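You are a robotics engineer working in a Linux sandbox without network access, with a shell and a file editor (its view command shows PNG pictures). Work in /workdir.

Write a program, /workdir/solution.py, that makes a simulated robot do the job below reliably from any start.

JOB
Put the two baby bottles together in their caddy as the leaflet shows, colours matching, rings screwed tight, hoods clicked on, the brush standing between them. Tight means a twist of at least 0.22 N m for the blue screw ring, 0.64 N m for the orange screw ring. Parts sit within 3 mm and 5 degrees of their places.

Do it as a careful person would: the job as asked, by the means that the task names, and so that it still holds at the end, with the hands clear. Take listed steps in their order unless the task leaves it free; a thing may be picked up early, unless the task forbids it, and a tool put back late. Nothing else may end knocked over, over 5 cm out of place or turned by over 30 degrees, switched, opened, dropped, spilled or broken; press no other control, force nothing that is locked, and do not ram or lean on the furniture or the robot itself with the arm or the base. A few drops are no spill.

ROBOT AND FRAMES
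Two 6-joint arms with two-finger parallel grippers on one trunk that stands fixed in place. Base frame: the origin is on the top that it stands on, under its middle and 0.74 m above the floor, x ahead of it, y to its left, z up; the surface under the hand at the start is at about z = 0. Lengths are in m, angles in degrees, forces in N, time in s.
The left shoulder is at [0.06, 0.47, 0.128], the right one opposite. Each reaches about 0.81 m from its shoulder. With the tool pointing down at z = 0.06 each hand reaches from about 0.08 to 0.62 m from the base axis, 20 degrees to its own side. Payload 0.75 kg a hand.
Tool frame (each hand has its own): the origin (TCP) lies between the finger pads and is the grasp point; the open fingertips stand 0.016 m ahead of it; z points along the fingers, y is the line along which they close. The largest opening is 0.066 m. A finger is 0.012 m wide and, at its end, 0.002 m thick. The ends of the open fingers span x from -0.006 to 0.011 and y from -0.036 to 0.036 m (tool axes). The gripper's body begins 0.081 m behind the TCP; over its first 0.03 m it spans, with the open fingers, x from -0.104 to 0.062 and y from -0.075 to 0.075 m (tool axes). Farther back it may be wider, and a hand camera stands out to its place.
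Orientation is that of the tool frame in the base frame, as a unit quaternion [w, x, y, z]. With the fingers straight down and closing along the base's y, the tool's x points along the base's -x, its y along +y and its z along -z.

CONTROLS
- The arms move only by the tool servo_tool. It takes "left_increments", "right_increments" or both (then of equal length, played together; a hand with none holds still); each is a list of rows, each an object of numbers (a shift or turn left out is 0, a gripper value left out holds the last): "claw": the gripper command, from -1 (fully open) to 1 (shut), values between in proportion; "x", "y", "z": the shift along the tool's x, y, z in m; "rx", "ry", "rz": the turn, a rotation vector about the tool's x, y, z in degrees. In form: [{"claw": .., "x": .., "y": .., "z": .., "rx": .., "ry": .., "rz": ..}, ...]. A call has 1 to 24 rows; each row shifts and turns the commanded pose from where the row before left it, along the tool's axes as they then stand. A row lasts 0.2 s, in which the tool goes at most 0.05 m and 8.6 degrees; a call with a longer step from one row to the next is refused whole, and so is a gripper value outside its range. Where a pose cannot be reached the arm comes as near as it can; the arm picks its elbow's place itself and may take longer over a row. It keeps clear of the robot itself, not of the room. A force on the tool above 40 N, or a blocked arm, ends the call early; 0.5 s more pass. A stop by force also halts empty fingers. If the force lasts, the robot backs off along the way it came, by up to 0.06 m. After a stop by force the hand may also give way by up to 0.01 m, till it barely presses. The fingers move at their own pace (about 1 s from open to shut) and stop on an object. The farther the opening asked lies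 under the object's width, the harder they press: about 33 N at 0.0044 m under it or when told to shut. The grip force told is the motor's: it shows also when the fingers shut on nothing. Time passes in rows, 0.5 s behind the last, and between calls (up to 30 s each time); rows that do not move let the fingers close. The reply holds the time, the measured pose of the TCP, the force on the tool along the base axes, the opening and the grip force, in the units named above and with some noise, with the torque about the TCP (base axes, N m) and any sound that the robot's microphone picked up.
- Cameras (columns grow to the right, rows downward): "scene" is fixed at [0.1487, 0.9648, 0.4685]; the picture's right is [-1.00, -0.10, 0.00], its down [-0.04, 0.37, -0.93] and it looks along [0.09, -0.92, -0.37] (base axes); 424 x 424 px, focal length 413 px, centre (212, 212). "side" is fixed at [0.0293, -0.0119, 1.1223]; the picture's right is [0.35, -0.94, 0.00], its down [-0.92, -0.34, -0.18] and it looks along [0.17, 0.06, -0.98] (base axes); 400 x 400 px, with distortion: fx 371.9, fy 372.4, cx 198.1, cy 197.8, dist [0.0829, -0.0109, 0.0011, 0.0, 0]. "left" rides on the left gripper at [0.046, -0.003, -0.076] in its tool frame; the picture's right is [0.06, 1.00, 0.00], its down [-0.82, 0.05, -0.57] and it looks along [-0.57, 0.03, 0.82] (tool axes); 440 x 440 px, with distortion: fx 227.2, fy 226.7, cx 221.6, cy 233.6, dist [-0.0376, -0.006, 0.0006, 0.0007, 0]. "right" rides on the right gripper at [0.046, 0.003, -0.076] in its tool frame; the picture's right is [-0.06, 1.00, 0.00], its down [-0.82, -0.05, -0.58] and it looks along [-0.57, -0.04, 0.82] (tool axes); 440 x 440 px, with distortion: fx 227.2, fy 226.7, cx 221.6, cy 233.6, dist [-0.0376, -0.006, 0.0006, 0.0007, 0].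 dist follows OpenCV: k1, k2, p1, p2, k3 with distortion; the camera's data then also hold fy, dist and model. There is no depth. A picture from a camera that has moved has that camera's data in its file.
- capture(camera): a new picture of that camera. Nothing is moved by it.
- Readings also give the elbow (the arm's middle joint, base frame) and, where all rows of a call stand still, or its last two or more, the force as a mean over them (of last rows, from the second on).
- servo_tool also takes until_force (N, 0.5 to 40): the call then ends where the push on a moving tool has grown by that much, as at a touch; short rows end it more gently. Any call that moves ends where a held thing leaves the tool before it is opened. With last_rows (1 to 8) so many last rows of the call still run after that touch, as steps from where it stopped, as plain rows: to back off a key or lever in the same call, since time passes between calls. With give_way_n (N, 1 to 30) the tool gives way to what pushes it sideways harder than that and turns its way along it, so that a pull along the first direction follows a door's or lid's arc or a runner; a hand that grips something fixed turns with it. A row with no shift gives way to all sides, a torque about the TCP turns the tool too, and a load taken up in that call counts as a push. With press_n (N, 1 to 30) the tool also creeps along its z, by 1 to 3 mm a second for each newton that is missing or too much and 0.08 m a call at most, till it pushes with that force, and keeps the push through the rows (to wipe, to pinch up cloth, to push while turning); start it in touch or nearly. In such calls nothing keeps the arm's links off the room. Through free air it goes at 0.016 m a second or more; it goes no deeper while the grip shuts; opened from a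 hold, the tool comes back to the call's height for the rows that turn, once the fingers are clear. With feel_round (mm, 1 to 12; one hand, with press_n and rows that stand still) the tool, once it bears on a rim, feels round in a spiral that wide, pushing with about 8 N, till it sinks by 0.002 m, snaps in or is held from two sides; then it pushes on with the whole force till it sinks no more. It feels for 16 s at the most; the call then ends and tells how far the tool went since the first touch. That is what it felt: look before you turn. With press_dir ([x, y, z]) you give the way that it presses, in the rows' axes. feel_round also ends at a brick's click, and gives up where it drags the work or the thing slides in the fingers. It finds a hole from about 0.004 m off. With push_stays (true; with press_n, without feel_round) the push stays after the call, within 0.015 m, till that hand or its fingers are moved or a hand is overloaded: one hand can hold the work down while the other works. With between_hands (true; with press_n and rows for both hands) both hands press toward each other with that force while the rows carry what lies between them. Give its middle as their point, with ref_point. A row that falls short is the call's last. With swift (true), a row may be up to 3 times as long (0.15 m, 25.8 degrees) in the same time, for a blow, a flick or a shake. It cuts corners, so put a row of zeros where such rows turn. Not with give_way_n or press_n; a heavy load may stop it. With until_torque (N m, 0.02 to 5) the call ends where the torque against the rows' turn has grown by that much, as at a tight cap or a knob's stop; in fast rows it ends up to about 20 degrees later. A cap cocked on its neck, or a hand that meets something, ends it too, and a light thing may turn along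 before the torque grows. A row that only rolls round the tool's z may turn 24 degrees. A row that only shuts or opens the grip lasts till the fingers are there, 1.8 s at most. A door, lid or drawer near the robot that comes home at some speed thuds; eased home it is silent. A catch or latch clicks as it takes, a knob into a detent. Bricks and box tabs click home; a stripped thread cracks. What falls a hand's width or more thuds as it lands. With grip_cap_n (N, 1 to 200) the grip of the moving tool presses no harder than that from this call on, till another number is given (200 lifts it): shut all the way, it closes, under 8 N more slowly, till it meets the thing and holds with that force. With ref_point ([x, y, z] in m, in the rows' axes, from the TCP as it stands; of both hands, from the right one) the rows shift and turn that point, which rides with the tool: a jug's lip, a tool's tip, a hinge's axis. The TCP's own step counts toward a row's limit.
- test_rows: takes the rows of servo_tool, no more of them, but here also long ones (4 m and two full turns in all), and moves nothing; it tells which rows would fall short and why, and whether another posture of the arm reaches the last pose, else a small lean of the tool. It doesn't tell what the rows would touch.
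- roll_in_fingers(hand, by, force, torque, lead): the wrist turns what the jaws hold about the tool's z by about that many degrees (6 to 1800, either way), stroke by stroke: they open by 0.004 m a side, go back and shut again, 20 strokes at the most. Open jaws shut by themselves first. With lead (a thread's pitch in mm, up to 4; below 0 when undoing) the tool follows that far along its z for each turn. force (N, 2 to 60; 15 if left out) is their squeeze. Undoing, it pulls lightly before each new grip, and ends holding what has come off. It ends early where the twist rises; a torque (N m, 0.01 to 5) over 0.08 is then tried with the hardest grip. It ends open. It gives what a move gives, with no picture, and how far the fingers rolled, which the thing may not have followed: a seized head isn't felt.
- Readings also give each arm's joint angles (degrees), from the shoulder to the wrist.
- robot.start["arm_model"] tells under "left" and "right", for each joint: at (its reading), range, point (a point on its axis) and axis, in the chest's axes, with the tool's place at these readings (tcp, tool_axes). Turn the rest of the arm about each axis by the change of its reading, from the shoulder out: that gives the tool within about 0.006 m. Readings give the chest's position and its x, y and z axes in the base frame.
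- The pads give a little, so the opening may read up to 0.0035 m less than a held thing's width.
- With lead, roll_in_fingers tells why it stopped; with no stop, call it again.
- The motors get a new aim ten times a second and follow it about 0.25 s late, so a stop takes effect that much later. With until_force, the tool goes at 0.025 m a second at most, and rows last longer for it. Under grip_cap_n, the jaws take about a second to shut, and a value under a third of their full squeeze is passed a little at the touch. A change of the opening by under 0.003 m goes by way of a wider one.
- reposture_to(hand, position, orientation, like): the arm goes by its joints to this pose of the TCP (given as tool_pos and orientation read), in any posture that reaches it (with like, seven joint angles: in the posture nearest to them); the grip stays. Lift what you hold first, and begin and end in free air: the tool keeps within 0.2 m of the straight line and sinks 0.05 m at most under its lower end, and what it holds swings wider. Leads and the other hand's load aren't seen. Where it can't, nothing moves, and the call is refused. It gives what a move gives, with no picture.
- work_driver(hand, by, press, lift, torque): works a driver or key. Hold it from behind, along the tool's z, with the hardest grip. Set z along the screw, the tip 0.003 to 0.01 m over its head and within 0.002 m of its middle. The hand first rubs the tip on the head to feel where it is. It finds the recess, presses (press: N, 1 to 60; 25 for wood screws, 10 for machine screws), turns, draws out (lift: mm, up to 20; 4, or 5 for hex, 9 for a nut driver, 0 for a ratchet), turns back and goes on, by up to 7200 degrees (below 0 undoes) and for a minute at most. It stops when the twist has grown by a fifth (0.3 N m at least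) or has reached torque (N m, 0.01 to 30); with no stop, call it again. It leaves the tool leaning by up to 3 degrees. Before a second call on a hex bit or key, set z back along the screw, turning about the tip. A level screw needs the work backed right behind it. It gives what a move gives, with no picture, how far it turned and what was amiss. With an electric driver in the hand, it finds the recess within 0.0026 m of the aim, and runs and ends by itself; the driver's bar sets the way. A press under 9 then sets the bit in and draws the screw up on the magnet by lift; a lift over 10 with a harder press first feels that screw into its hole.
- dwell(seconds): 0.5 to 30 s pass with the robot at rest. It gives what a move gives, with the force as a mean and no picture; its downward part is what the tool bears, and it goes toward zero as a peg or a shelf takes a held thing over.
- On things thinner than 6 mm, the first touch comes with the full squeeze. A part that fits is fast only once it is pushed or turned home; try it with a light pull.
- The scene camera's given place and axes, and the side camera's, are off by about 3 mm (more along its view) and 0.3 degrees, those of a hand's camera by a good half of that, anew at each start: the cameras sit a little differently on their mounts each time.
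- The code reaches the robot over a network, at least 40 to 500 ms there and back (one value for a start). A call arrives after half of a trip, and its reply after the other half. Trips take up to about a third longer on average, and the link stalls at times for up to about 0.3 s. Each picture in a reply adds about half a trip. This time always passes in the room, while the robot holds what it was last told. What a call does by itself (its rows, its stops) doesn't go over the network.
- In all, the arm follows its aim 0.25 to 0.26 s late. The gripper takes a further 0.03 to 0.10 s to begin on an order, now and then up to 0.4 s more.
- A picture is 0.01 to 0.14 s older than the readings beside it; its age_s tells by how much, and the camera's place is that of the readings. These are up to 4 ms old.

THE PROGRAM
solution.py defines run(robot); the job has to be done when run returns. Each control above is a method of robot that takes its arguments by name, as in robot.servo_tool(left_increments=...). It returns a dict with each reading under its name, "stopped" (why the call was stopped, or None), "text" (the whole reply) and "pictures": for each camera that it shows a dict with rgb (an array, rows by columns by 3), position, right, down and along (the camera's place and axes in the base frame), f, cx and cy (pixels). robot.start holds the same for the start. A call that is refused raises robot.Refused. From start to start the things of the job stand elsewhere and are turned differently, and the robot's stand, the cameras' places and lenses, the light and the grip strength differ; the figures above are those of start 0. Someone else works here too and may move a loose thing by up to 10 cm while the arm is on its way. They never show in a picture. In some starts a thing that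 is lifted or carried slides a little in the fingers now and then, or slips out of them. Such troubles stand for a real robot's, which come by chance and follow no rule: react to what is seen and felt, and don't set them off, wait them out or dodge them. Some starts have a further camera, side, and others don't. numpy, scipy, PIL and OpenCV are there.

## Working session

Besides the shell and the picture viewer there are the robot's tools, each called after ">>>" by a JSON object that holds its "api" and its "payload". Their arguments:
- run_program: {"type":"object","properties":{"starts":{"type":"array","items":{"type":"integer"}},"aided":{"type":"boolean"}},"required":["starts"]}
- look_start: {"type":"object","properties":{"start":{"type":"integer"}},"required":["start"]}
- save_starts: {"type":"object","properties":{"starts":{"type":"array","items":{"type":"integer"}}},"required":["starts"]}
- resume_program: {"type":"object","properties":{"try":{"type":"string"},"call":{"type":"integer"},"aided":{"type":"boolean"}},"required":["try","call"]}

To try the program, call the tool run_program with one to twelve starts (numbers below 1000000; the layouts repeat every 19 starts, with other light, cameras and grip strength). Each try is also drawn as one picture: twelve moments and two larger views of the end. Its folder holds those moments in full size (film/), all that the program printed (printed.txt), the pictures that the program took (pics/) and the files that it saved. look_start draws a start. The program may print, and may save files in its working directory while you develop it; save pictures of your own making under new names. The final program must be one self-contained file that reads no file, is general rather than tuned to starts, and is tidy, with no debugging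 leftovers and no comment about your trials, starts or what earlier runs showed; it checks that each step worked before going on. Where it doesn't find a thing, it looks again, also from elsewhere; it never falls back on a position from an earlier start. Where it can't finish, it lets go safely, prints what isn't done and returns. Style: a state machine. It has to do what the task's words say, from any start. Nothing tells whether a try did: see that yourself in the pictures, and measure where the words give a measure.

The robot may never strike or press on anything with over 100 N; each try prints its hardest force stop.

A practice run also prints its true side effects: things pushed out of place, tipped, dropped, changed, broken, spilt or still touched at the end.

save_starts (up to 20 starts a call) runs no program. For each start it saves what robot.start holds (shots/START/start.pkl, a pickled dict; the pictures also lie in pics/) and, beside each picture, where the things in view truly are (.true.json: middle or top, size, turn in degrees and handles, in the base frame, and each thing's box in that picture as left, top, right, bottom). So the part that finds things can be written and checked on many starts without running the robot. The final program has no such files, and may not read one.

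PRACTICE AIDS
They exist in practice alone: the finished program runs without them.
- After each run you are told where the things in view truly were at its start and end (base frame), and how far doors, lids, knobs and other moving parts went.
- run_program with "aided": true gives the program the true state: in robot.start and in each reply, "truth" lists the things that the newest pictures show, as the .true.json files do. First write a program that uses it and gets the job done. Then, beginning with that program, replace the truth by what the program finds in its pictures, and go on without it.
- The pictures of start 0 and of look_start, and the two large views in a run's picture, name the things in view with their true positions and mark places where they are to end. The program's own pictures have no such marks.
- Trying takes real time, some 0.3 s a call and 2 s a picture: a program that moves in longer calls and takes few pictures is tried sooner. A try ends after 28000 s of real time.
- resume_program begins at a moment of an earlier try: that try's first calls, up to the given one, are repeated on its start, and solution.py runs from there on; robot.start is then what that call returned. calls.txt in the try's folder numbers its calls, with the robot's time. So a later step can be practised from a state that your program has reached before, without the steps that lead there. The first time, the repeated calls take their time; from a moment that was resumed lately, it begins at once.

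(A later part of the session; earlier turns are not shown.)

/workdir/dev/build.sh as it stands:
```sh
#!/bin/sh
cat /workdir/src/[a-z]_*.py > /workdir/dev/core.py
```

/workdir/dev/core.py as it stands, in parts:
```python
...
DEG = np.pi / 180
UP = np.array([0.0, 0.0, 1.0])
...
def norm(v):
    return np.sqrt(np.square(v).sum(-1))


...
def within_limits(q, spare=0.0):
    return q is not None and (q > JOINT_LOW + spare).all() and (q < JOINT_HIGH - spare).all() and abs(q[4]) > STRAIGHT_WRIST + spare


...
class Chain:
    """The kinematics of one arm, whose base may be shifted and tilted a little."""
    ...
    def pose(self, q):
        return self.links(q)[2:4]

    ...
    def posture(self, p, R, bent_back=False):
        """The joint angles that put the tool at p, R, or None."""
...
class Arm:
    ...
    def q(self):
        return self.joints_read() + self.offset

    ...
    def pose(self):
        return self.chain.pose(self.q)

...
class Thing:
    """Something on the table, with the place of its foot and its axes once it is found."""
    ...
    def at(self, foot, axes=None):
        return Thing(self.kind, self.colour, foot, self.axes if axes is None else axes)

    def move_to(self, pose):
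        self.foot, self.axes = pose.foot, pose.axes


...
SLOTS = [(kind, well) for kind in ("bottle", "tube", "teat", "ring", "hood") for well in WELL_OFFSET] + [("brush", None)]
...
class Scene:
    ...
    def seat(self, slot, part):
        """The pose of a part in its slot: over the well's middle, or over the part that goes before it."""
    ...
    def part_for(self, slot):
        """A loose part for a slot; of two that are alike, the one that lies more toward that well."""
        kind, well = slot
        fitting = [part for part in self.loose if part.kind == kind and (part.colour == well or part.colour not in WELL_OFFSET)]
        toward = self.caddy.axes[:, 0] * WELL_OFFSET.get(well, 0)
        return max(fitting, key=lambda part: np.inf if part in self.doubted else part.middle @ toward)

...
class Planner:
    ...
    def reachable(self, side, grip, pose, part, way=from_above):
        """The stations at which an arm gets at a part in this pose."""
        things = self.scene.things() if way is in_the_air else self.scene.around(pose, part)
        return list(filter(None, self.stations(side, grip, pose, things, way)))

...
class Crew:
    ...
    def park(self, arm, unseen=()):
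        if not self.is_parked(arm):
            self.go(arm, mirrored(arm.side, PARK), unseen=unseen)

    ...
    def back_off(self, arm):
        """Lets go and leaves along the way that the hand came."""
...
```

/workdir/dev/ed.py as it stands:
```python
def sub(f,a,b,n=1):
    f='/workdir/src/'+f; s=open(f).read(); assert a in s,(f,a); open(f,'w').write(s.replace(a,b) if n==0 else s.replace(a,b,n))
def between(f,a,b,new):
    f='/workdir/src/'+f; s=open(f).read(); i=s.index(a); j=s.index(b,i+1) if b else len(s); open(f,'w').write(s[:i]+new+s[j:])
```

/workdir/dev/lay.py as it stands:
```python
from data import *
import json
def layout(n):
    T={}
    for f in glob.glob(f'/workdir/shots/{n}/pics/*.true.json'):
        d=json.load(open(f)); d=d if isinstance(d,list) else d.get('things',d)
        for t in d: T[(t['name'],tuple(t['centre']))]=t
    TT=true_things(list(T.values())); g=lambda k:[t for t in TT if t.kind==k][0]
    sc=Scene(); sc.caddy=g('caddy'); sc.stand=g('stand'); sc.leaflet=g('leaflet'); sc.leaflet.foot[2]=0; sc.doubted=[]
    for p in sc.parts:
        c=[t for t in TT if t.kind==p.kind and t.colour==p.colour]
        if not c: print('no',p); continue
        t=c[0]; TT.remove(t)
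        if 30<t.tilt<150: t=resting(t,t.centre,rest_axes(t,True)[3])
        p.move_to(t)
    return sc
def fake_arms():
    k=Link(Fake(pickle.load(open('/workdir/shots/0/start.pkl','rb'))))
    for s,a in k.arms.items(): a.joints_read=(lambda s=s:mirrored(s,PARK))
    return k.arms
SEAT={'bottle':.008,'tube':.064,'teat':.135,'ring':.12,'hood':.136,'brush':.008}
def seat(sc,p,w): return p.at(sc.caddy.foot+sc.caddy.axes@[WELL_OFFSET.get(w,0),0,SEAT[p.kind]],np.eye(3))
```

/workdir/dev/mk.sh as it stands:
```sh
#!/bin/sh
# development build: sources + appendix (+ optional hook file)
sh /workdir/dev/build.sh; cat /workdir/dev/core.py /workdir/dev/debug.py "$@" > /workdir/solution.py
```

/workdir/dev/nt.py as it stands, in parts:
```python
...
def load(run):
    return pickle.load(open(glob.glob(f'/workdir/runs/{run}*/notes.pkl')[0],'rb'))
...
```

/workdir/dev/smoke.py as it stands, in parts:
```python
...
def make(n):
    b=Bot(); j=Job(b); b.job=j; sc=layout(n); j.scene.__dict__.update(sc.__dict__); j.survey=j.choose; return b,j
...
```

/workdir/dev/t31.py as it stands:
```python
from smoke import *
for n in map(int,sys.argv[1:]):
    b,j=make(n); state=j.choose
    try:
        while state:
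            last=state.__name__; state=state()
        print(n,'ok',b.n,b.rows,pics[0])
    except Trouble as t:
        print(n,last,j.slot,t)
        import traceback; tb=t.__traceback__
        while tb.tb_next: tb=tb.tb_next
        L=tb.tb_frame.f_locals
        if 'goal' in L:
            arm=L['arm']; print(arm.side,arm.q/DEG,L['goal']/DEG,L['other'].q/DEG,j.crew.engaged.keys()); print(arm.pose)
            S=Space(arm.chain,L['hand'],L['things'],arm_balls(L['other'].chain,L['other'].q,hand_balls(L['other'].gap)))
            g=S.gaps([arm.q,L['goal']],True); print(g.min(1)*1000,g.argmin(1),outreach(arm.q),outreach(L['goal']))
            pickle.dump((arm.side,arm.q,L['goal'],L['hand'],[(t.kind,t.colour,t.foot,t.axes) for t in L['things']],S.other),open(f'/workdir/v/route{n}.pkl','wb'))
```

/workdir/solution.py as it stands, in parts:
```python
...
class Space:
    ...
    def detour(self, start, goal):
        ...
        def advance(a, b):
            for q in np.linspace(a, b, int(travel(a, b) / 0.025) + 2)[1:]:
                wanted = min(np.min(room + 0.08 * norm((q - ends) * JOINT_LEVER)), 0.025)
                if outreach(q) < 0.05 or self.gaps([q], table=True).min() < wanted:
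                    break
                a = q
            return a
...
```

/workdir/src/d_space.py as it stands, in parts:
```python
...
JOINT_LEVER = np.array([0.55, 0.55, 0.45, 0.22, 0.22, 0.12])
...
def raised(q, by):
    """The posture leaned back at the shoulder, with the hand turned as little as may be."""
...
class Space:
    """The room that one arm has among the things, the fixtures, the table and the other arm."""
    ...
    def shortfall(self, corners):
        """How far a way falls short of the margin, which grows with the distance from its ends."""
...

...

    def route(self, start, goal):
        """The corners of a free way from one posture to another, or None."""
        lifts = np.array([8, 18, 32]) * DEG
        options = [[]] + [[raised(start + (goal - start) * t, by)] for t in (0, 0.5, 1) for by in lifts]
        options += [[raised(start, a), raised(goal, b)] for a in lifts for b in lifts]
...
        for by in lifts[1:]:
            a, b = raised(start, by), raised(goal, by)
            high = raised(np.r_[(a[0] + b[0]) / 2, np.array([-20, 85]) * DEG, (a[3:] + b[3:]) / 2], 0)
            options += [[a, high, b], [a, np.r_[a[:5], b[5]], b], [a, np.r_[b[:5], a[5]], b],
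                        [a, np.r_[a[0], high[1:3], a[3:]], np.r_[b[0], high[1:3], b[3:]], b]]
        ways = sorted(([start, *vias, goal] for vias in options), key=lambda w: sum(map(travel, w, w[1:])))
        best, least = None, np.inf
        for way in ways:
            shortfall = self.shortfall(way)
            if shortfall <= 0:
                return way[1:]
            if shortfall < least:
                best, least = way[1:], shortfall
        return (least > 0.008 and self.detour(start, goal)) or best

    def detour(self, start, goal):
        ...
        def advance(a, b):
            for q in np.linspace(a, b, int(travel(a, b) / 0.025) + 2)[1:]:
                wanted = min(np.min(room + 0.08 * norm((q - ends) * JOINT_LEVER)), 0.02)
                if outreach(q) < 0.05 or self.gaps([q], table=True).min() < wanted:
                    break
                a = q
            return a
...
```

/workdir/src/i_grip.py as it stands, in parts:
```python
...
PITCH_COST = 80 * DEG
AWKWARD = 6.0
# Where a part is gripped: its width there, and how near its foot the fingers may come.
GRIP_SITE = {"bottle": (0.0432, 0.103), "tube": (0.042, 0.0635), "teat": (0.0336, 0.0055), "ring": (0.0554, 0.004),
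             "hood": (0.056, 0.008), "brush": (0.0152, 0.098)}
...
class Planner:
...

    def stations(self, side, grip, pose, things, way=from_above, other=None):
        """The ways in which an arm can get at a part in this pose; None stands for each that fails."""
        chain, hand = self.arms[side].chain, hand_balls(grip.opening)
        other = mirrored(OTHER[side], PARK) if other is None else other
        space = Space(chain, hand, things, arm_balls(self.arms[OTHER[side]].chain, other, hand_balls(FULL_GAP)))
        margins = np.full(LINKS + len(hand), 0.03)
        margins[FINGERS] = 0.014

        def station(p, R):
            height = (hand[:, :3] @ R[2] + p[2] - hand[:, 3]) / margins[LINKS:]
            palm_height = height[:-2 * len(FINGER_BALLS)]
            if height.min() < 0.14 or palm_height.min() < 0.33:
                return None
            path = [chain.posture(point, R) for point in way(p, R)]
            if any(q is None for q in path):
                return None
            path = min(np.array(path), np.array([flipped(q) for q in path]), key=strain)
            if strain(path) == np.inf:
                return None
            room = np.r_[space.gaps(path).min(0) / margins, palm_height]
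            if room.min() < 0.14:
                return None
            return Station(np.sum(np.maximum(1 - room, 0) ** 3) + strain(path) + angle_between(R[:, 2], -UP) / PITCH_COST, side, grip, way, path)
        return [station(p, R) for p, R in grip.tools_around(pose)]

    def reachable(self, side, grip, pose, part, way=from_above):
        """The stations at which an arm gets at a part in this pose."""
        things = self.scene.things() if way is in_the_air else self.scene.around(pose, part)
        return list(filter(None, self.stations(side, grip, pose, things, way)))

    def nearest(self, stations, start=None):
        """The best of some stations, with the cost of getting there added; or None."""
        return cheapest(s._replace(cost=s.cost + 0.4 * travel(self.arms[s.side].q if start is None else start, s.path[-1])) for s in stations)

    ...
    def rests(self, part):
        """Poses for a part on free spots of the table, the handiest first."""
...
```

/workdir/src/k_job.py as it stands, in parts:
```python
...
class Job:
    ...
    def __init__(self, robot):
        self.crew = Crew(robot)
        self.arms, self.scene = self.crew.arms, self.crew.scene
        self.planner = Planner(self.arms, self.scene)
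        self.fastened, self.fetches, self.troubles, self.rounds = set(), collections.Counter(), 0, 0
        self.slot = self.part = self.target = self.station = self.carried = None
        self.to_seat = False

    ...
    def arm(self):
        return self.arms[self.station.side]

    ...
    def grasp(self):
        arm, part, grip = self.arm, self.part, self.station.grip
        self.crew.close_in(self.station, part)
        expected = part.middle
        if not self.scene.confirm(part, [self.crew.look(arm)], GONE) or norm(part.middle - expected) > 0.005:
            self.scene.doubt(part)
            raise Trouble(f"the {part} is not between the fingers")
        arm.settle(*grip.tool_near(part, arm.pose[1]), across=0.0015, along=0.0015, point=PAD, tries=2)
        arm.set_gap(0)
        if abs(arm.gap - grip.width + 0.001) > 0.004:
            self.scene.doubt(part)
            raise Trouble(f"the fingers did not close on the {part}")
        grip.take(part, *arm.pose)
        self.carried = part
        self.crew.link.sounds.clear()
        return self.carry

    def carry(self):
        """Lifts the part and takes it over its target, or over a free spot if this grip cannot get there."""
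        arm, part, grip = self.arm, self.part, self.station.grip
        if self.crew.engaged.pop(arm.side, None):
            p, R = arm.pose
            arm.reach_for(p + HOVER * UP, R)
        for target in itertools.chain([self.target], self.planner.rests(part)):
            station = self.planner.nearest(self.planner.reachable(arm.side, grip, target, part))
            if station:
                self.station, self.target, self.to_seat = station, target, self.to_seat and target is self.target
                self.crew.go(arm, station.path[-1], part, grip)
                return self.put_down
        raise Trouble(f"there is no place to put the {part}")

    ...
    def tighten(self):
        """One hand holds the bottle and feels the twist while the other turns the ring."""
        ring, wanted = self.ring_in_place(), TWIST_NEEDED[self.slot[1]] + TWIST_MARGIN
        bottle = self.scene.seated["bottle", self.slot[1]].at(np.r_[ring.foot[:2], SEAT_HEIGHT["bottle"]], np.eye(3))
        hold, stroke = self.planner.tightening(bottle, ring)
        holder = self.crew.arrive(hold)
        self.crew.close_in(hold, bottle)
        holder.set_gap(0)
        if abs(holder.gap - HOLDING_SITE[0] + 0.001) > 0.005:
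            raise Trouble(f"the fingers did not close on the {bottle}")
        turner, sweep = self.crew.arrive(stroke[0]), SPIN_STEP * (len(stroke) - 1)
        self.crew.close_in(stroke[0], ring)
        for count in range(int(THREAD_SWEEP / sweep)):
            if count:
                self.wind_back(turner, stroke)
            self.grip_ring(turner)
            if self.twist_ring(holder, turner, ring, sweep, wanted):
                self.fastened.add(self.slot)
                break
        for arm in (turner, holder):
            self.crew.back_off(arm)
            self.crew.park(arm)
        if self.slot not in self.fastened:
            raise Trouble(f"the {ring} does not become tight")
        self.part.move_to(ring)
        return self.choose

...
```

```bash
cd /workdir/dev; export OMP_NUM_THREADS=1 OPENBLAS_NUM_THREADS=1; python3 - <<'E'
from ed import *
sub('d_space.py','''        for by in lifts[1:]:
''','''        lifted = [[self.lifted(end, height) for height in (0.05, 0.1)] for end in (start, goal)]
        options += [list(vias) for vias in itertools.product([raised(start, lifts[1])] + lifted[0], [raised(goal, lifts[1])] + lifted[1])]
        for by in lifts[1:]:
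''')
sub('d_space.py','''    def route(self''','''    def lifted(self, q, height):
        """The posture with the tool so much higher, or as it is where the arm cannot do that."""
        p, R = self.chain.pose(q)
        higher = self.chain.posture(p + height * UP, R, q[4] < 0)
        return higher if within_limits(higher) and np.abs(higher - q).max() < 50 * DEG else q

    def route(self''')
sub('d_space.py','''norm((q - ends) * JOINT_LEVER)), 0.025)''','''norm((q - ends) * JOINT_LEVER)), 0.02)''')
sub('k_job.py','''        for arm in (turner, holder):
            self.crew.back_off(arm)
''','''        for arm in (turner, holder):
            self.crew.back_off(arm)
            self.crew.park(arm)
''')
E
sh build.sh; cat > t32.py <<'E'
from lay import *
import sys
for n in sys.argv[1:]:
    side,a,b,hand,T,other=pickle.load(open(f'/workdir/v/route{n}.pkl','rb'))
    T=[Thing(*t) for t in T]; S=Space(Chain(side),hand,T,other)
    t=time.time(); w=S.route(a,b); print(time.time()-t, w and S.shortfall([a]+w))
E
python3 t32.py 6 12 14;  (timeout 400 python3 t31.py 12 > /tmp/a.txt 2>&1 &  timeout 400 python3 t31.py 14 >/tmp/b.txt 2>&1; wait); cat /tmp/a.txt /tmp/b.txt
```

```text
5.128235578536987 0.009777468264102935
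2.8498220443725586 0.009987053275108335
5.279005765914917 0.009770650655031202
12 ok 485 2486 66
14 ok 476 2400 66
```

```bash
cd /workdir/dev; export OMP_NUM_THREADS=1 OPENBLAS_NUM_THREADS=1; cat > t33.py <<'E'
from smoke import *
for n in map(int,sys.argv[1:]):
    b,j=make(n); sc=j.scene
    for slot in SLOTS[:-1]:
        p=sc.part_for(slot); p.move_to(sc.seat(slot,p)); sc.seated[slot]=p; j.fastened.add(slot)
    state=j.choose; state=state(); st=j.station
    print(n,st.side,'tilt',round(st.grip.tilt/DEG),'cost %.1f'%st.cost,j.to_seat,end=' | ')
    S=j.planner.reachable(st.side,st.grip,j.target,j.part); print('place',np.round([s.cost for s in S],1),end=' ')
    state=state(); state=state()
    S=j.planner.reachable(st.side,st.grip,j.target,j.part); print('after',np.round([s.cost for s in S],1),st.grip.held.foot*1000)
E
timeout 500 python3 t33.py $(seq 0 18)
```

```text
0 left tilt -10 cost 2.1 True | place [1.2 1.6] after [1.6 2. ] [-12.85  -0.   112.73]
1 right tilt 0 cost 1.6 True | place [1.2 1.2] after [1.] [  2.24   0.   112.32]
2 right tilt -10 cost 1.6 True | place [1.1 1.1] after [0.6 1.3 0.6 1. ] [-16.72  -0.   118.64]
3 right tilt -10 cost 2.1 True | place [1.2 1.5 2.3] after [1.6 2.  1.9 2. ] [-15.53  -0.   112.24]
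4 left tilt 0 cost 1.4 True | place [0.7 0.9 0.9] after [1.1 1.1] [  2.29   0.   109.86]
5 right tilt 0 cost 1.1 True | place [0.7 0.7 0.9] after [0.5 0.6 0.6 0.5 0.5 0.8] [  2.88   0.   118.56]
6 left tilt 0 cost 1.3 True | place [0.7 0.9 0.9] after [1.1 1.1] [  2.21   0.   109.89]
7 left tilt -10 cost 1.7 True | place [1.1 1.4] after [0.8 0.6] [-16.8    0.   119.28]
8 right tilt 0 cost 1.7 True | place [1.2 1.2] after [1.7 1.7 1.6] [  2.    -0.   109.94]
9 right tilt -10 cost 2.0 True | place [1.2 1.8 1.5 2. ] after [1.8 2.5 2.  2.4] [-14.89  -0.   109.56]
10 right tilt -10 cost 1.9 True | place [1.5 1.2 1.4] after [1.5 1.3 1.3] [-13.6   -0.   115.62]
11 right tilt -10 cost 2.0 True | place [1.4 1.3 1.6] after [1.5 1.5 1.4] [-13.61  -0.   115.62]
12 right tilt -60 cost 2.7 True | place [1.3] after [2.4 1.6] [-90.48  -0.    63.88]
13 left tilt 0 cost 1.6 True | place [1.2 1.2] after [0.5 0.6 0.6 0.5 0.8 0.5] [  3.    -0.   118.73]
14 right tilt -10 cost 1.9 True | place [1.6 1.4 1.6 1.1] after [1.7 2.8 1.7 2.1] [-14.89  -0.   109.6 ]
15 right tilt -10 cost 2.0 True | place [1.2 1.1] after [1.4 1.4] [-16.61   0.   112.04]
16 right tilt -60 cost 2.4 True | place [1.1] after [1.7 2.1] [-90.5   -0.    63.89]
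17 right tilt -10 cost 2.1 True | place [1.4 1.6 2.1] after [2.  2.  2.4] [-14.83  -0.   109.65]
18 right tilt 0 cost 1.0 True | place [1.  1.5 1.  0.7] after [0.6 0.6 0.6 0.6 0.8 1.1] [  2.98   0.   118.49]
```

```bash
cd /workdir/dev; export OMP_NUM_THREADS=1 OPENBLAS_NUM_THREADS=1; python3 - <<'E'
from ed import *
sub('i_grip.py','def stations(self, side, grip, pose, things, way=from_above, other=None):','def stations(self, side, grip, pose, things, way=from_above, other=None, least_room=LEAST_ROOM):')
sub('i_grip.py','if height.min() < 0.14 or palm_height.min() < 0.33:','if height.min() < least_room or palm_height.min() < least_room + 0.2:')
sub('i_grip.py','if room.min() < 0.14:','if room.min() < least_room:')
sub('i_grip.py','def reachable(self, side, grip, pose, part, way=from_above):','def reachable(self, side, grip, pose, part, way=from_above, least_room=LEAST_ROOM):')
sub('i_grip.py','self.stations(side, grip, pose, things, way)))','self.stations(side, grip, pose, things, way, least_room=least_room)))')
sub('i_grip.py','AWKWARD = 6.0\n','AWKWARD = 6.0\nLEAST_ROOM = 0.14\n')
sub('k_job.py','''        for target in itertools.chain([self.target], self.planner.rests(part)):
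            station = self.planner.nearest(self.planner.reachable(arm.side, grip, target, part))
''','''        for target in [self.target, self.origin] + self.planner.rests(part):
            station = self.planner.nearest(self.planner.reachable(arm.side, grip, target, part, least_room=0.0))
''')
sub('k_job.py','''        self.carried = part
''','''        self.carried, self.origin = part, part.at(part.foot)
''')
sub('k_job.py','self.slot = self.part = self.target = self.station','self.slot = self.part = self.origin = self.target = self.station')
E
sh mk.sh;  (timeout 400 python3 t31.py 8 > /tmp/a.txt 2>&1 &  timeout 400 python3 t31.py 16 >/tmp/b.txt 2>&1; wait); cat /tmp/a.txt /tmp/b.txt
```

```text
8 tighten ('ring', 'blue') the arms cannot hold the blue bottle and turn its ring
16 tighten ('ring', 'blue') the arms cannot hold the blue bottle and turn its ring
```

>>> {"api": "run_program", "payload": {"starts": [4,5,6,7,8,9,10,11], "aided": true}}

```text
start 4: the program ran to its end; ended at 428 s after 193 calls; force stops 0; side effects: none; picture: runs/029_start4/film.png
truly, at the start (base frame, m): bottle caddy middle [0.285, 0.024, 0.015], turned -93.0 degrees; blue feeding bottle middle [0.299, 0.198, 0.059], turned -102.0 degrees; green vent tube middle [0.463, -0.106, 0.038], turned -1.0 degrees; bottle teat middle [0.037, 0.219, 0.022], turned -26.0 degrees; orange feeding bottle middle [0.386, -0.073, 0.059], turned -89.0 degrees; green vent tube middle [0.197, 0.199, 0.038], turned 178.0 degrees; bottle teat middle [0.355, -0.256, 0.022], turned -4.0 degrees; teat brush middle [0.44, 0.107, 0.082], turned -93.0 degrees; blue screw ring middle [0.268, 0.338, 0.014], turned -58.0 degrees; blue bottle hood middle [0.414, 0.251, 0.025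], turned 97.0 degrees; orange screw ring middle [0.2, -0.188, 0.014], turned 125.0 degrees; orange bottle hood middle [0.308, -0.134, 0.025], turned 87.0 degrees; drip stand middle [0.44, 0.107, 0.035], turned -93.0 degrees; leaflet middle [0.614, 0.054, 0.133], turned -86.0 degrees
truly, at the end (base frame, m): bottle caddy middle [0.285, 0.024, 0.015], turned -93.0 degrees; blue feeding bottle middle [0.299, 0.123, 0.089], turned -103.0 degrees; green vent tube middle [0.463, -0.106, 0.038], turned -1.0 degrees; bottle teat middle [0.037, 0.219, 0.022], turned -26.0 degrees; orange feeding bottle middle [0.386, -0.073, 0.059], turned -89.0 degrees; green vent tube middle [0.197, 0.199, 0.038], turned 178.0 degrees; bottle teat middle [0.355, -0.256, 0.022], turned -4.0 degrees; teat brush middle [0.44, 0.107, 0.082], turned -93.0 degrees; blue screw ring middle [0.268, 0.338, 0.014], turned -58.0 degrees; blue bottle hood middle [0.414, 0.251, 0.025], turned 97.0 degrees; orange screw ring middle [0.2, -0.188, 0.014], turned 125.0 degrees; orange bottle hood middle [0.308, -0.134, 0.025], turned 87.0 degrees
carry: left arm: stopped in row 6 (left hand): the held thing left the tool
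check_seat: the blue bottle does not sit in its place
search: not found: blue bottle
search: not found: blue bottle
search: not found: blue bottle
search: not found: blue bottle
Traceback (most recent call last):
  File "solution.py", line 2063, in run
    try: _J.run()
         ~~~~~~^^
  File "solution.py", line 1659, in run
    state = state()
  File "solution.py", line 2035, in g
    if time.time() - s.t0 > _CAP or s.troubles > _TROUBLES: raise RuntimeError('development cap')
                                                            ^^^^^^^^^^^^^^^^^^^^^^^^^^^^^^^^^^^^^
RuntimeError: development cap

start 5: the program ran to its end; ended at 710 s after 333 calls; force stops 0; side effects: none; picture: runs/029_start5/film.png
truly, at the start (base frame, m): bottle caddy middle [0.217, -0.097, 0.015], turned -93.0 degrees; blue feeding bottle middle [0.338, 0.093, 0.059], turned -110.0 degrees; green vent tube middle [0.255, 0.065, 0.038], turned 74.0 degrees; bottle teat middle [0.247, 0.197, 0.022], turned -96.0 degrees; orange feeding bottle middle [0.4, -0.301, 0.059], turned -61.0 degrees; green vent tube middle [0.328, 0.005, 0.038], turned -89.0 degrees; bottle teat middle [0.032, -0.229, 0.022], turned -122.0 degrees; teat brush middle [0.382, -0.162, 0.082], turned -77.0 degrees; blue screw ring middle [0.152, 0.206, 0.014], turned 95.0 degrees; blue bottle hood middle [0.385, 0.202, 0.025], turned 163.0 degrees; orange screw ring middle [0.181, -0.335, 0.014], turned 61.0 degrees; orange bottle hood middle [0.299, -0.333, 0.025], turned -41.0 degrees; drip stand middle [0.382, -0.162, 0.035], turned -77.0 degrees; leaflet middle [0.544, -0.026, 0.133], turned -90.0 degrees
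truly, at the end (base frame, m): bottle caddy middle [0.217, -0.097, 0.015], turned -93.0 degrees; blue feeding bottle middle [0.221, -0.029, 0.067], turned 154.0 degrees; green vent tube middle [0.221, -0.028, 0.102], turned -16.0 degrees; bottle teat middle [0.221, -0.028, 0.157], turned -145.0 degrees; orange feeding bottle middle [0.214, -0.165, 0.067], turned -32.0 degrees; green vent tube middle [0.214, -0.165, 0.102], turned -104.0 degrees; bottle teat middle [0.215, -0.164, 0.157], turned -151.0 degrees; teat brush middle [0.382, -0.162, 0.082], turned -77.0 degrees; blue screw ring middle [0.221, -0.029, 0.129], turned -108.0 degrees; blue bottle hood middle [0.385, 0.202, 0.025], turned 163.0 degrees; orange screw ring middle [0.181, -0.335, 0.014], turned 61.0 degrees; orange bottle hood middle [0.299, -0.333, 0.025], turned -41.0 degrees; drip stand middle [0.382, -0.162, 0.035], turned -77.0 degrees; leaflet middle [0.544, -0.026, 0.133], turned -90.0 degrees
tighten: the arms cannot hold the blue bottle and turn its ring
tighten: the arms cannot hold the blue bottle and turn its ring
tighten: the arms cannot hold the blue bottle and turn its ring
tighten: the arms cannot hold the blue bottle and turn its ring
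tighten: the arms cannot hold the blue bottle and turn its ring
tighten: the arms cannot hold the blue bottle and turn its ring
Traceback (most recent call last):
  File "solution.py", line 2063, in run
    try: _J.run()
         ~~~~~~^^
  File "solution.py", line 1659, in run
    state = state()
  File "solution.py", line 2035, in g
    if time.time() - s.t0 > _CAP or s.troubles > _TROUBLES: raise RuntimeError('development cap')
                                                            ^^^^^^^^^^^^^^^^^^^^^^^^^^^^^^^^^^^^^
RuntimeError: development cap

start 6: the program ran to its end; ended at 1024 s after 418 calls; force stops 0; side effects: none; picture: runs/029_start6/film.png
truly, at the start (base frame, m): bottle caddy middle [0.181, -0.005, 0.015], turned -94.0 degrees; blue feeding bottle middle [0.357, 0.148, 0.059], turned -53.0 degrees; green vent tube middle [0.291, -0.082, 0.05], turned 176.0 degrees; bottle teat middle [0.089, 0.027, 0.022], turned -89.0 degrees; orange feeding bottle middle [0.239, -0.182, 0.059], turned 47.0 degrees; green vent tube middle [0.401, 0.007, 0.038], turned 124.0 degrees; bottle teat middle [0.343, -0.208, 0.022], turned 172.0 degrees; teat brush middle [0.293, 0.001, 0.082], turned -76.0 degrees; blue screw ring middle [0.112, 0.293, 0.014], turned 99.0 degrees; blue bottle hood middle [0.376, 0.243, 0.025], turned 30.0 degrees; orange screw ring middle [0.172, -0.311, 0.014], turned 77.0 degrees; orange bottle hood middle [0.31, -0.303, 0.025], turned 113.0 degrees; drip stand middle [0.293, 0.001, 0.035], turned -76.0 degrees; leaflet middle [0.523, -0.026, 0.133], turned -92.0 degrees
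truly, at the end (base frame, m): bottle caddy middle [0.181, -0.004, 0.015], turned -94.0 degrees; blue feeding bottle middle [0.185, 0.063, 0.067], turned -1.0 degrees; green vent tube middle [0.175, -0.071, 0.102], turned -169.0 degrees; bottle teat middle [0.186, 0.063, 0.157], turned 17.0 degrees; orange feeding bottle middle [0.176, -0.072, 0.067], turned 62.0 degrees; green vent tube middle [0.185, 0.062, 0.102], turned 49.0 degrees; bottle teat middle [0.175, -0.071, 0.157], turned -163.0 degrees; teat brush middle [0.293, 0.001, 0.082], turned -76.0 degrees; blue screw ring middle [0.185, 0.063, 0.129], turned 46.0 degrees; blue bottle hood middle [0.376, 0.243, 0.025], turned 30.0 degrees; orange screw ring middle [0.172, -0.311, 0.014], turned 77.0 degrees; orange bottle hood middle [0.31, -0.303, 0.025], turned 113.0 degrees; drip stand middle [0.293, 0.001, 0.035], turned -76.0 degrees; leaflet middle [0.523, -0.026, 0.133], turned -92.0 degrees; mug middle [0.54, -0.55, 0.048], turned -82.0 degrees
carry: left arm: stopped in row 6 (left hand): the held thing left the tool
grasp: the green tube is not between the fingers
tighten: the arms cannot hold the blue bottle and turn its ring
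tighten: the arms cannot hold the blue bottle and turn its ring
tighten: the arms cannot hold the blue bottle and turn its ring
tighten: the arms cannot hold the blue bottle and turn its ring
Traceback (most recent call last):
  File "solution.py", line 2063, in run
    try: _J.run()
         ~~~~~~^^
  File "solution.py", line 1659, in run
    state = state()
  File "solution.py", line 2035, in g
    if time.time() - s.t0 > _CAP or s.troubles > _TROUBLES: raise RuntimeError('development cap')
                                                            ^^^^^^^^^^^^^^^^^^^^^^^^^^^^^^^^^^^^^
RuntimeError: development cap

start 7: the program ran to its end; ended at 704 s after 342 calls; force stops 0; side effects: none; picture: runs/029_start7/film.png
truly, at the start (base frame, m): bottle caddy middle [0.23, 0.031, 0.015], turned -90.0 degrees; blue feeding bottle middle [0.305, 0.217, 0.059], turned -100.0 degrees; green vent tube middle [0.301, 0.115, 0.014], turned 46.0 degrees; bottle teat middle [0.381, 0.307, 0.022], turned -85.0 degrees; orange feeding bottle middle [0.32, -0.088, 0.059], turned -97.0 degrees; green vent tube middle [0.109, 0.222, 0.038], turned -92.0 degrees; bottle teat middle [0.355, -0.197, 0.022], turned 9.0 degrees; teat brush middle [0.364, 0.048, 0.082], turned -104.0 degrees; blue screw ring middle [0.151, 0.322, 0.014], turned 100.0 degrees; blue bottle hood middle [0.274, 0.365, 0.025], turned 101.0 degrees; orange screw ring middle [0.121, -0.14, 0.014], turned -57.0 degrees; orange bottle hood middle [0.277, -0.247, 0.025], turned 104.0 degrees; drip stand middle [0.364, 0.048, 0.035], turned -104.0 degrees; leaflet middle [0.564, 0.102, 0.133], turned -88.0 degrees
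truly, at the end (base frame, m): bottle caddy middle [0.23, 0.031, 0.015], turned -91.0 degrees; blue feeding bottle middle [0.231, 0.1, 0.067], turned 162.0 degrees; green vent tube middle [0.229, -0.038, 0.102], turned -76.0 degrees; bottle teat middle [0.231, 0.1, 0.157], turned 164.0 degrees; orange feeding bottle middle [0.23, -0.038, 0.067], turned -83.0 degrees; green vent tube middle [0.231, 0.1, 0.102], turned -156.0 degrees; bottle teat middle [0.23, -0.038, 0.157], turned 36.0 degrees; teat brush middle [0.364, 0.048, 0.082], turned -104.0 degrees; blue screw ring middle [0.231, 0.1, 0.129], turned -135.0 degrees; blue bottle hood middle [0.274, 0.365, 0.025], turned 101.0 degrees; orange screw ring middle [0.121, -0.14, 0.014], turned -57.0 degrees; orange bottle hood middle [0.277, -0.247, 0.025], turned 104.0 degrees; drip stand middle [0.364, 0.048, 0.035], turned -104.0 degrees; leaflet middle [0.564, 0.102, 0.133], turned -88.0 degrees; mug middle [0.59, -0.5, 0.048], turned -82.0 degrees
tighten: the arms cannot hold the blue bottle and turn its ring
tighten: the arms cannot hold the blue bottle and turn its ring
tighten: the arms cannot hold the blue bottle and turn its ring
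tighten: the arms cannot hold the blue bottle and turn its ring
tighten: the arms cannot hold the blue bottle and turn its ring
tighten: the arms cannot hold the blue bottle and turn its ring
Traceback (most recent call last):
  File "solution.py", line 2063, in run
    try: _J.run()
         ~~~~~~^^
  File "solution.py", line 1659, in run
    state = state()
  File "solution.py", line 2035, in g
    if time.time() - s.t0 > _CAP or s.troubles > _TROUBLES: raise RuntimeError('development cap')
                                                            ^^^^^^^^^^^^^^^^^^^^^^^^^^^^^^^^^^^^^
RuntimeError: development cap

start 8: the program ran to its end; ended at 556 s after 310 calls; force stops 0; side effects: none; picture: runs/029_start8/film.png
truly, at the start (base frame, m): bottle caddy middle [0.271, -0.022, 0.015], turned -89.0 degrees; blue feeding bottle middle [0.379, 0.062, 0.059], turned -118.0 degrees; green vent tube middle [0.41, -0.03, 0.05], turned 34.0 degrees; bottle teat middle [0.125, 0.213, 0.022], turned -92.0 degrees; orange feeding bottle middle [0.443, -0.237, 0.059], turned -118.0 degrees; green vent tube middle [0.459, 0.181, 0.038], turned 5.0 degrees; bottle teat middle [0.42, -0.343, 0.022], turned 27.0 degrees; teat brush middle [0.424, -0.1, 0.082], turned -106.0 degrees; blue screw ring middle [0.282, 0.153, 0.014], turned 79.0 degrees; blue bottle hood middle [0.238, 0.243, 0.025], turned 101.0 degrees; orange screw ring middle [0.222, -0.225, 0.014], turned -43.0 degrees; orange bottle hood middle [0.297, -0.327, 0.025], turned 75.0 degrees; drip stand middle [0.424, -0.1, 0.035], turned -106.0 degrees; leaflet middle [0.617, -0.001, 0.133], turned -92.0 degrees
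truly, at the end (base frame, m): bottle caddy middle [0.272, -0.022, 0.015], turned -90.0 degrees; blue feeding bottle middle [0.271, 0.046, 0.067], turned -89.0 degrees; green vent tube middle [0.272, -0.091, 0.102], turned 3.0 degrees; bottle teat middle [0.271, 0.047, 0.157], turned -47.0 degrees; orange feeding bottle middle [0.272, -0.091, 0.067], turned -84.0 degrees; green vent tube middle [0.271, 0.047, 0.102], turned 22.0 degrees; bottle teat middle [0.273, -0.092, 0.157], turned 57.0 degrees; teat brush middle [0.424, -0.1, 0.082], turned -106.0 degrees; blue screw ring middle [0.271, 0.046, 0.129], turned -14.0 degrees; blue bottle hood middle [0.238, 0.243, 0.025], turned 101.0 degrees; orange screw ring middle [0.222, -0.225, 0.014], turned -43.0 degrees; orange bottle hood middle [0.297, -0.327, 0.025], turned 75.0 degrees; drip stand middle [0.424, -0.1, 0.035], turned -106.0 degrees; leaflet middle [0.617, -0.001, 0.133], turned -92.0 degrees
tighten: the arms cannot hold the blue bottle and turn its ring
tighten: the arms cannot hold the blue bottle and turn its ring
tighten: the arms cannot hold the blue bottle and turn its ring
tighten: the arms cannot hold the blue bottle and turn its ring
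tighten: the arms cannot hold the blue bottle and turn its ring
tighten: the arms cannot hold the blue bottle and turn its ring
Traceback (most recent call last):
  File "solution.py", line 2063, in run
    try: _J.run()
         ~~~~~~^^
  File "solution.py", line 1659, in run
    state = state()
  File "solution.py", line 2035, in g
    if time.time() - s.t0 > _CAP or s.troubles > _TROUBLES: raise RuntimeError('development cap')
                                                            ^^^^^^^^^^^^^^^^^^^^^^^^^^^^^^^^^^^^^
RuntimeError: development cap

start 9: the program ran to its end; ended at 788 s after 338 calls; force stops 0; side effects: none; picture: runs/029_start9/film.png
truly, at the start (base frame, m): bottle caddy middle [0.24, -0.01, 0.015], turned -80.0 degrees; blue feeding bottle middle [0.406, 0.189, 0.059], turned 21.0 degrees; green vent tube middle [0.413, 0.072, 0.038], turned 176.0 degrees; bottle teat middle [0.219, 0.158, 0.022], turned -133.0 degrees; orange feeding bottle middle [0.358, -0.195, 0.059], turned -50.0 degrees; green vent tube middle [0.119, -0.273, 0.038], turned 164.0 degrees; bottle teat middle [0.017, -0.139, 0.022], turned -78.0 degrees; teat brush middle [0.355, 0.0, 0.082], turned -90.0 degrees; blue screw ring middle [0.125, 0.191, 0.014], turned -43.0 degrees; blue bottle hood middle [0.302, 0.315, 0.025], turned 59.0 degrees; orange screw ring middle [0.203, -0.304, 0.014], turned -31.0 degrees; orange bottle hood middle [0.3, -0.311, 0.025], turned 113.0 degrees; drip stand middle [0.355, 0.0, 0.035], turned -90.0 degrees; leaflet middle [0.581, 0.052, 0.133], turned -90.0 degrees
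truly, at the end (base frame, m): bottle caddy middle [0.24, -0.01, 0.015], turned -80.0 degrees; blue feeding bottle middle [0.227, 0.057, 0.067], turned 95.0 degrees; green vent tube middle [0.227, 0.057, 0.102], turned -107.0 degrees; bottle teat middle [0.227, 0.057, 0.157], turned -28.0 degrees; orange feeding bottle middle [0.252, -0.076, 0.067], turned -32.0 degrees; green vent tube middle [0.253, -0.076, 0.102], turned -61.0 degrees; bottle teat middle [0.253, -0.075, 0.157], turned -136.0 degrees; teat brush middle [0.355, 0.0, 0.082], turned -90.0 degrees; blue screw ring middle [0.227, 0.057, 0.129], turned -93.0 degrees; blue bottle hood middle [0.302, 0.315, 0.025], turned 59.0 degrees; orange screw ring middle [0.203, -0.304, 0.014], turned -31.0 degrees; orange bottle hood middle [0.3, -0.311, 0.025], turned 113.0 degrees; drip stand middle [0.355, 0.0, 0.035], turned -90.0 degrees; leaflet middle [0.581, 0.052, 0.133], turned -90.0 degrees; mug middle [0.59, -0.55, 0.048], turned -82.0 degrees
grasp: the green tube is not between the fingers
tighten: the arms cannot hold the blue bottle and turn its ring
tighten: the arms cannot hold the blue bottle and turn its ring
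tighten: the arms cannot hold the blue bottle and turn its ring
tighten: the arms cannot hold the blue bottle and turn its ring
tighten: the arms cannot hold the blue bottle and turn its ring
Traceback (most recent call last):
  File "solution.py", line 2063, in run
    try: _J.run()
         ~~~~~~^^
  File "solution.py", line 1659, in run
    state = state()
  File "solution.py", line 2035, in g
    if time.time() - s.t0 > _CAP or s.troubles > _TROUBLES: raise RuntimeError('development cap')
                                                            ^^^^^^^^^^^^^^^^^^^^^^^^^^^^^^^^^^^^^
RuntimeError: development cap

start 10: the program ran to its end; ended at 568 s after 312 calls; force stops 0; side effects: none; picture: runs/029_start10/film.png
truly, at the start (base frame, m): bottle caddy middle [0.229, -0.048, 0.015], turned -96.0 degrees; blue feeding bottle middle [0.412, 0.124, 0.059], turned -78.0 degrees; green vent tube middle [0.39, -0.309, 0.038], turned 7.0 degrees; bottle teat middle [0.286, 0.145, 0.022], turned 3.0 degrees; orange feeding bottle middle [0.276, -0.221, 0.059], turned 69.0 degrees; green vent tube middle [0.409, -0.139, 0.038], turned -36.0 degrees; bottle teat middle [0.113, -0.123, 0.022], turned 93.0 degrees; teat brush middle [0.389, -0.037, 0.082], turned -92.0 degrees; blue screw ring middle [0.078, 0.132, 0.014], turned -76.0 degrees; blue bottle hood middle [0.242, 0.249, 0.025], turned 78.0 degrees; orange screw ring middle [0.144, -0.336, 0.014], turned 171.0 degrees; orange bottle hood middle [0.243, -0.363, 0.025], turned 39.0 degrees; drip stand middle [0.389, -0.037, 0.035], turned -92.0 degrees; leaflet middle [0.577, -0.039, 0.133], turned -88.0 degrees
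truly, at the end (base frame, m): bottle caddy middle [0.229, -0.048, 0.015], turned -96.0 degrees; blue feeding bottle middle [0.236, 0.019, 0.067], turned -59.0 degrees; green vent tube middle [0.221, -0.115, 0.102], turned 37.0 degrees; bottle teat middle [0.237, 0.019, 0.157], turned 28.0 degrees; orange feeding bottle middle [0.221, -0.115, 0.067], turned 83.0 degrees; green vent tube middle [0.236, 0.019, 0.102], turned 7.0 degrees; bottle teat middle [0.22, -0.116, 0.157], turned 91.0 degrees; teat brush middle [0.389, -0.037, 0.082], turned -92.0 degrees; blue screw ring middle [0.236, 0.019, 0.129], turned -173.0 degrees; blue bottle hood middle [0.242, 0.249, 0.025], turned 78.0 degrees; orange screw ring middle [0.144, -0.336, 0.014], turned 171.0 degrees; orange bottle hood middle [0.243, -0.363, 0.025], turned 39.0 degrees; drip stand middle [0.389, -0.037, 0.035], turned -92.0 degrees; leaflet middle [0.577, -0.039, 0.133], turned -88.0 degrees; mug middle [0.59, -0.6, 0.048], turned -82.0 degrees
tighten: the arms cannot hold the blue bottle and turn its ring
tighten: the arms cannot hold the blue bottle and turn its ring
tighten: the arms cannot hold the blue bottle and turn its ring
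tighten: the arms cannot hold the blue bottle and turn its ring
tighten: the arms cannot hold the blue bottle and turn its ring
tighten: the arms cannot hold the blue bottle and turn its ring
Traceback (most recent call last):
  File "solution.py", line 2063, in run
    try: _J.run()
         ~~~~~~^^
  File "solution.py", line 1659, in run
    state = state()
  File "solution.py", line 2035, in g
    if time.time() - s.t0 > _CAP or s.troubles > _TROUBLES: raise RuntimeError('development cap')
                                                            ^^^^^^^^^^^^^^^^^^^^^^^^^^^^^^^^^^^^^
RuntimeError: development cap

start 11: the program ran to its end; ended at 658 s after 306 calls; force stops 0; side effects: none; picture: runs/029_start11/film.png
truly, at the start (base frame, m): bottle caddy middle [0.251, -0.027, 0.015], turned -96.0 degrees; blue feeding bottle middle [0.433, 0.15, 0.059], turned -100.0 degrees; green vent tube middle [0.462, -0.097, 0.038], turned -104.0 degrees; bottle teat middle [0.287, 0.248, 0.022], turned -28.0 degrees; orange feeding bottle middle [0.379, -0.249, 0.059], turned -144.0 degrees; green vent tube middle [0.391, -0.159, 0.038], turned -149.0 degrees; bottle teat middle [0.103, -0.263, 0.022], turned -163.0 degrees; teat brush middle [0.366, -0.019, 0.082], turned -93.0 degrees; blue screw ring middle [0.344, 0.159, 0.014], turned 113.0 degrees; blue bottle hood middle [0.406, 0.274, 0.025], turned -169.0 degrees; orange screw ring middle [0.251, -0.277, 0.014], turned -158.0 degrees; orange bottle hood middle [0.439, -0.351, 0.025], turned 87.0 degrees; drip stand middle [0.366, -0.019, 0.035], turned -93.0 degrees; leaflet middle [0.626, -0.077, 0.133], turned -89.0 degrees
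truly, at the end (base frame, m): bottle caddy middle [0.251, -0.027, 0.015], turned -96.0 degrees; blue feeding bottle middle [0.259, 0.041, 0.067], turned 163.0 degrees; green vent tube middle [0.26, 0.042, 0.102], turned -139.0 degrees; bottle teat middle [0.259, 0.041, 0.157], turned -108.0 degrees; orange feeding bottle middle [0.244, -0.094, 0.067], turned -114.0 degrees; green vent tube middle [0.244, -0.094, 0.102], turned -134.0 degrees; bottle teat middle [0.245, -0.094, 0.157], turned -177.0 degrees; teat brush middle [0.366, -0.019, 0.082], turned -93.0 degrees; blue screw ring middle [0.259, 0.041, 0.129], turned -133.0 degrees; blue bottle hood middle [0.406, 0.274, 0.025], turned -169.0 degrees; orange screw ring middle [0.251, -0.277, 0.014], turned -158.0 degrees; orange bottle hood middle [0.439, -0.351, 0.025], turned 87.0 degrees; drip stand middle [0.366, -0.019, 0.035], turned -93.0 degrees; leaflet middle [0.626, -0.077, 0.133], turned -89.0 degrees
tighten: the arms cannot hold the blue bottle and turn its ring
tighten: the arms cannot hold the blue bottle and turn its ring
tighten: the arms cannot hold the blue bottle and turn its ring
tighten: the arms cannot hold the blue bottle and turn its ring
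tighten: the arms cannot hold the blue bottle and turn its ring
tighten: the arms cannot hold the blue bottle and turn its ring
Traceback (most recent call last):
  File "solution.py", line 2063, in run
    try: _J.run()
         ~~~~~~^^
  File "solution.py", line 1659, in run
    state = state()
  File "solution.py", line 2035, in g
    if time.time() - s.t0 > _CAP or s.troubles > _TROUBLES: raise RuntimeError('development cap')
                                                            ^^^^^^^^^^^^^^^^^^^^^^^^^^^^^^^^^^^^^
RuntimeError: development cap
```

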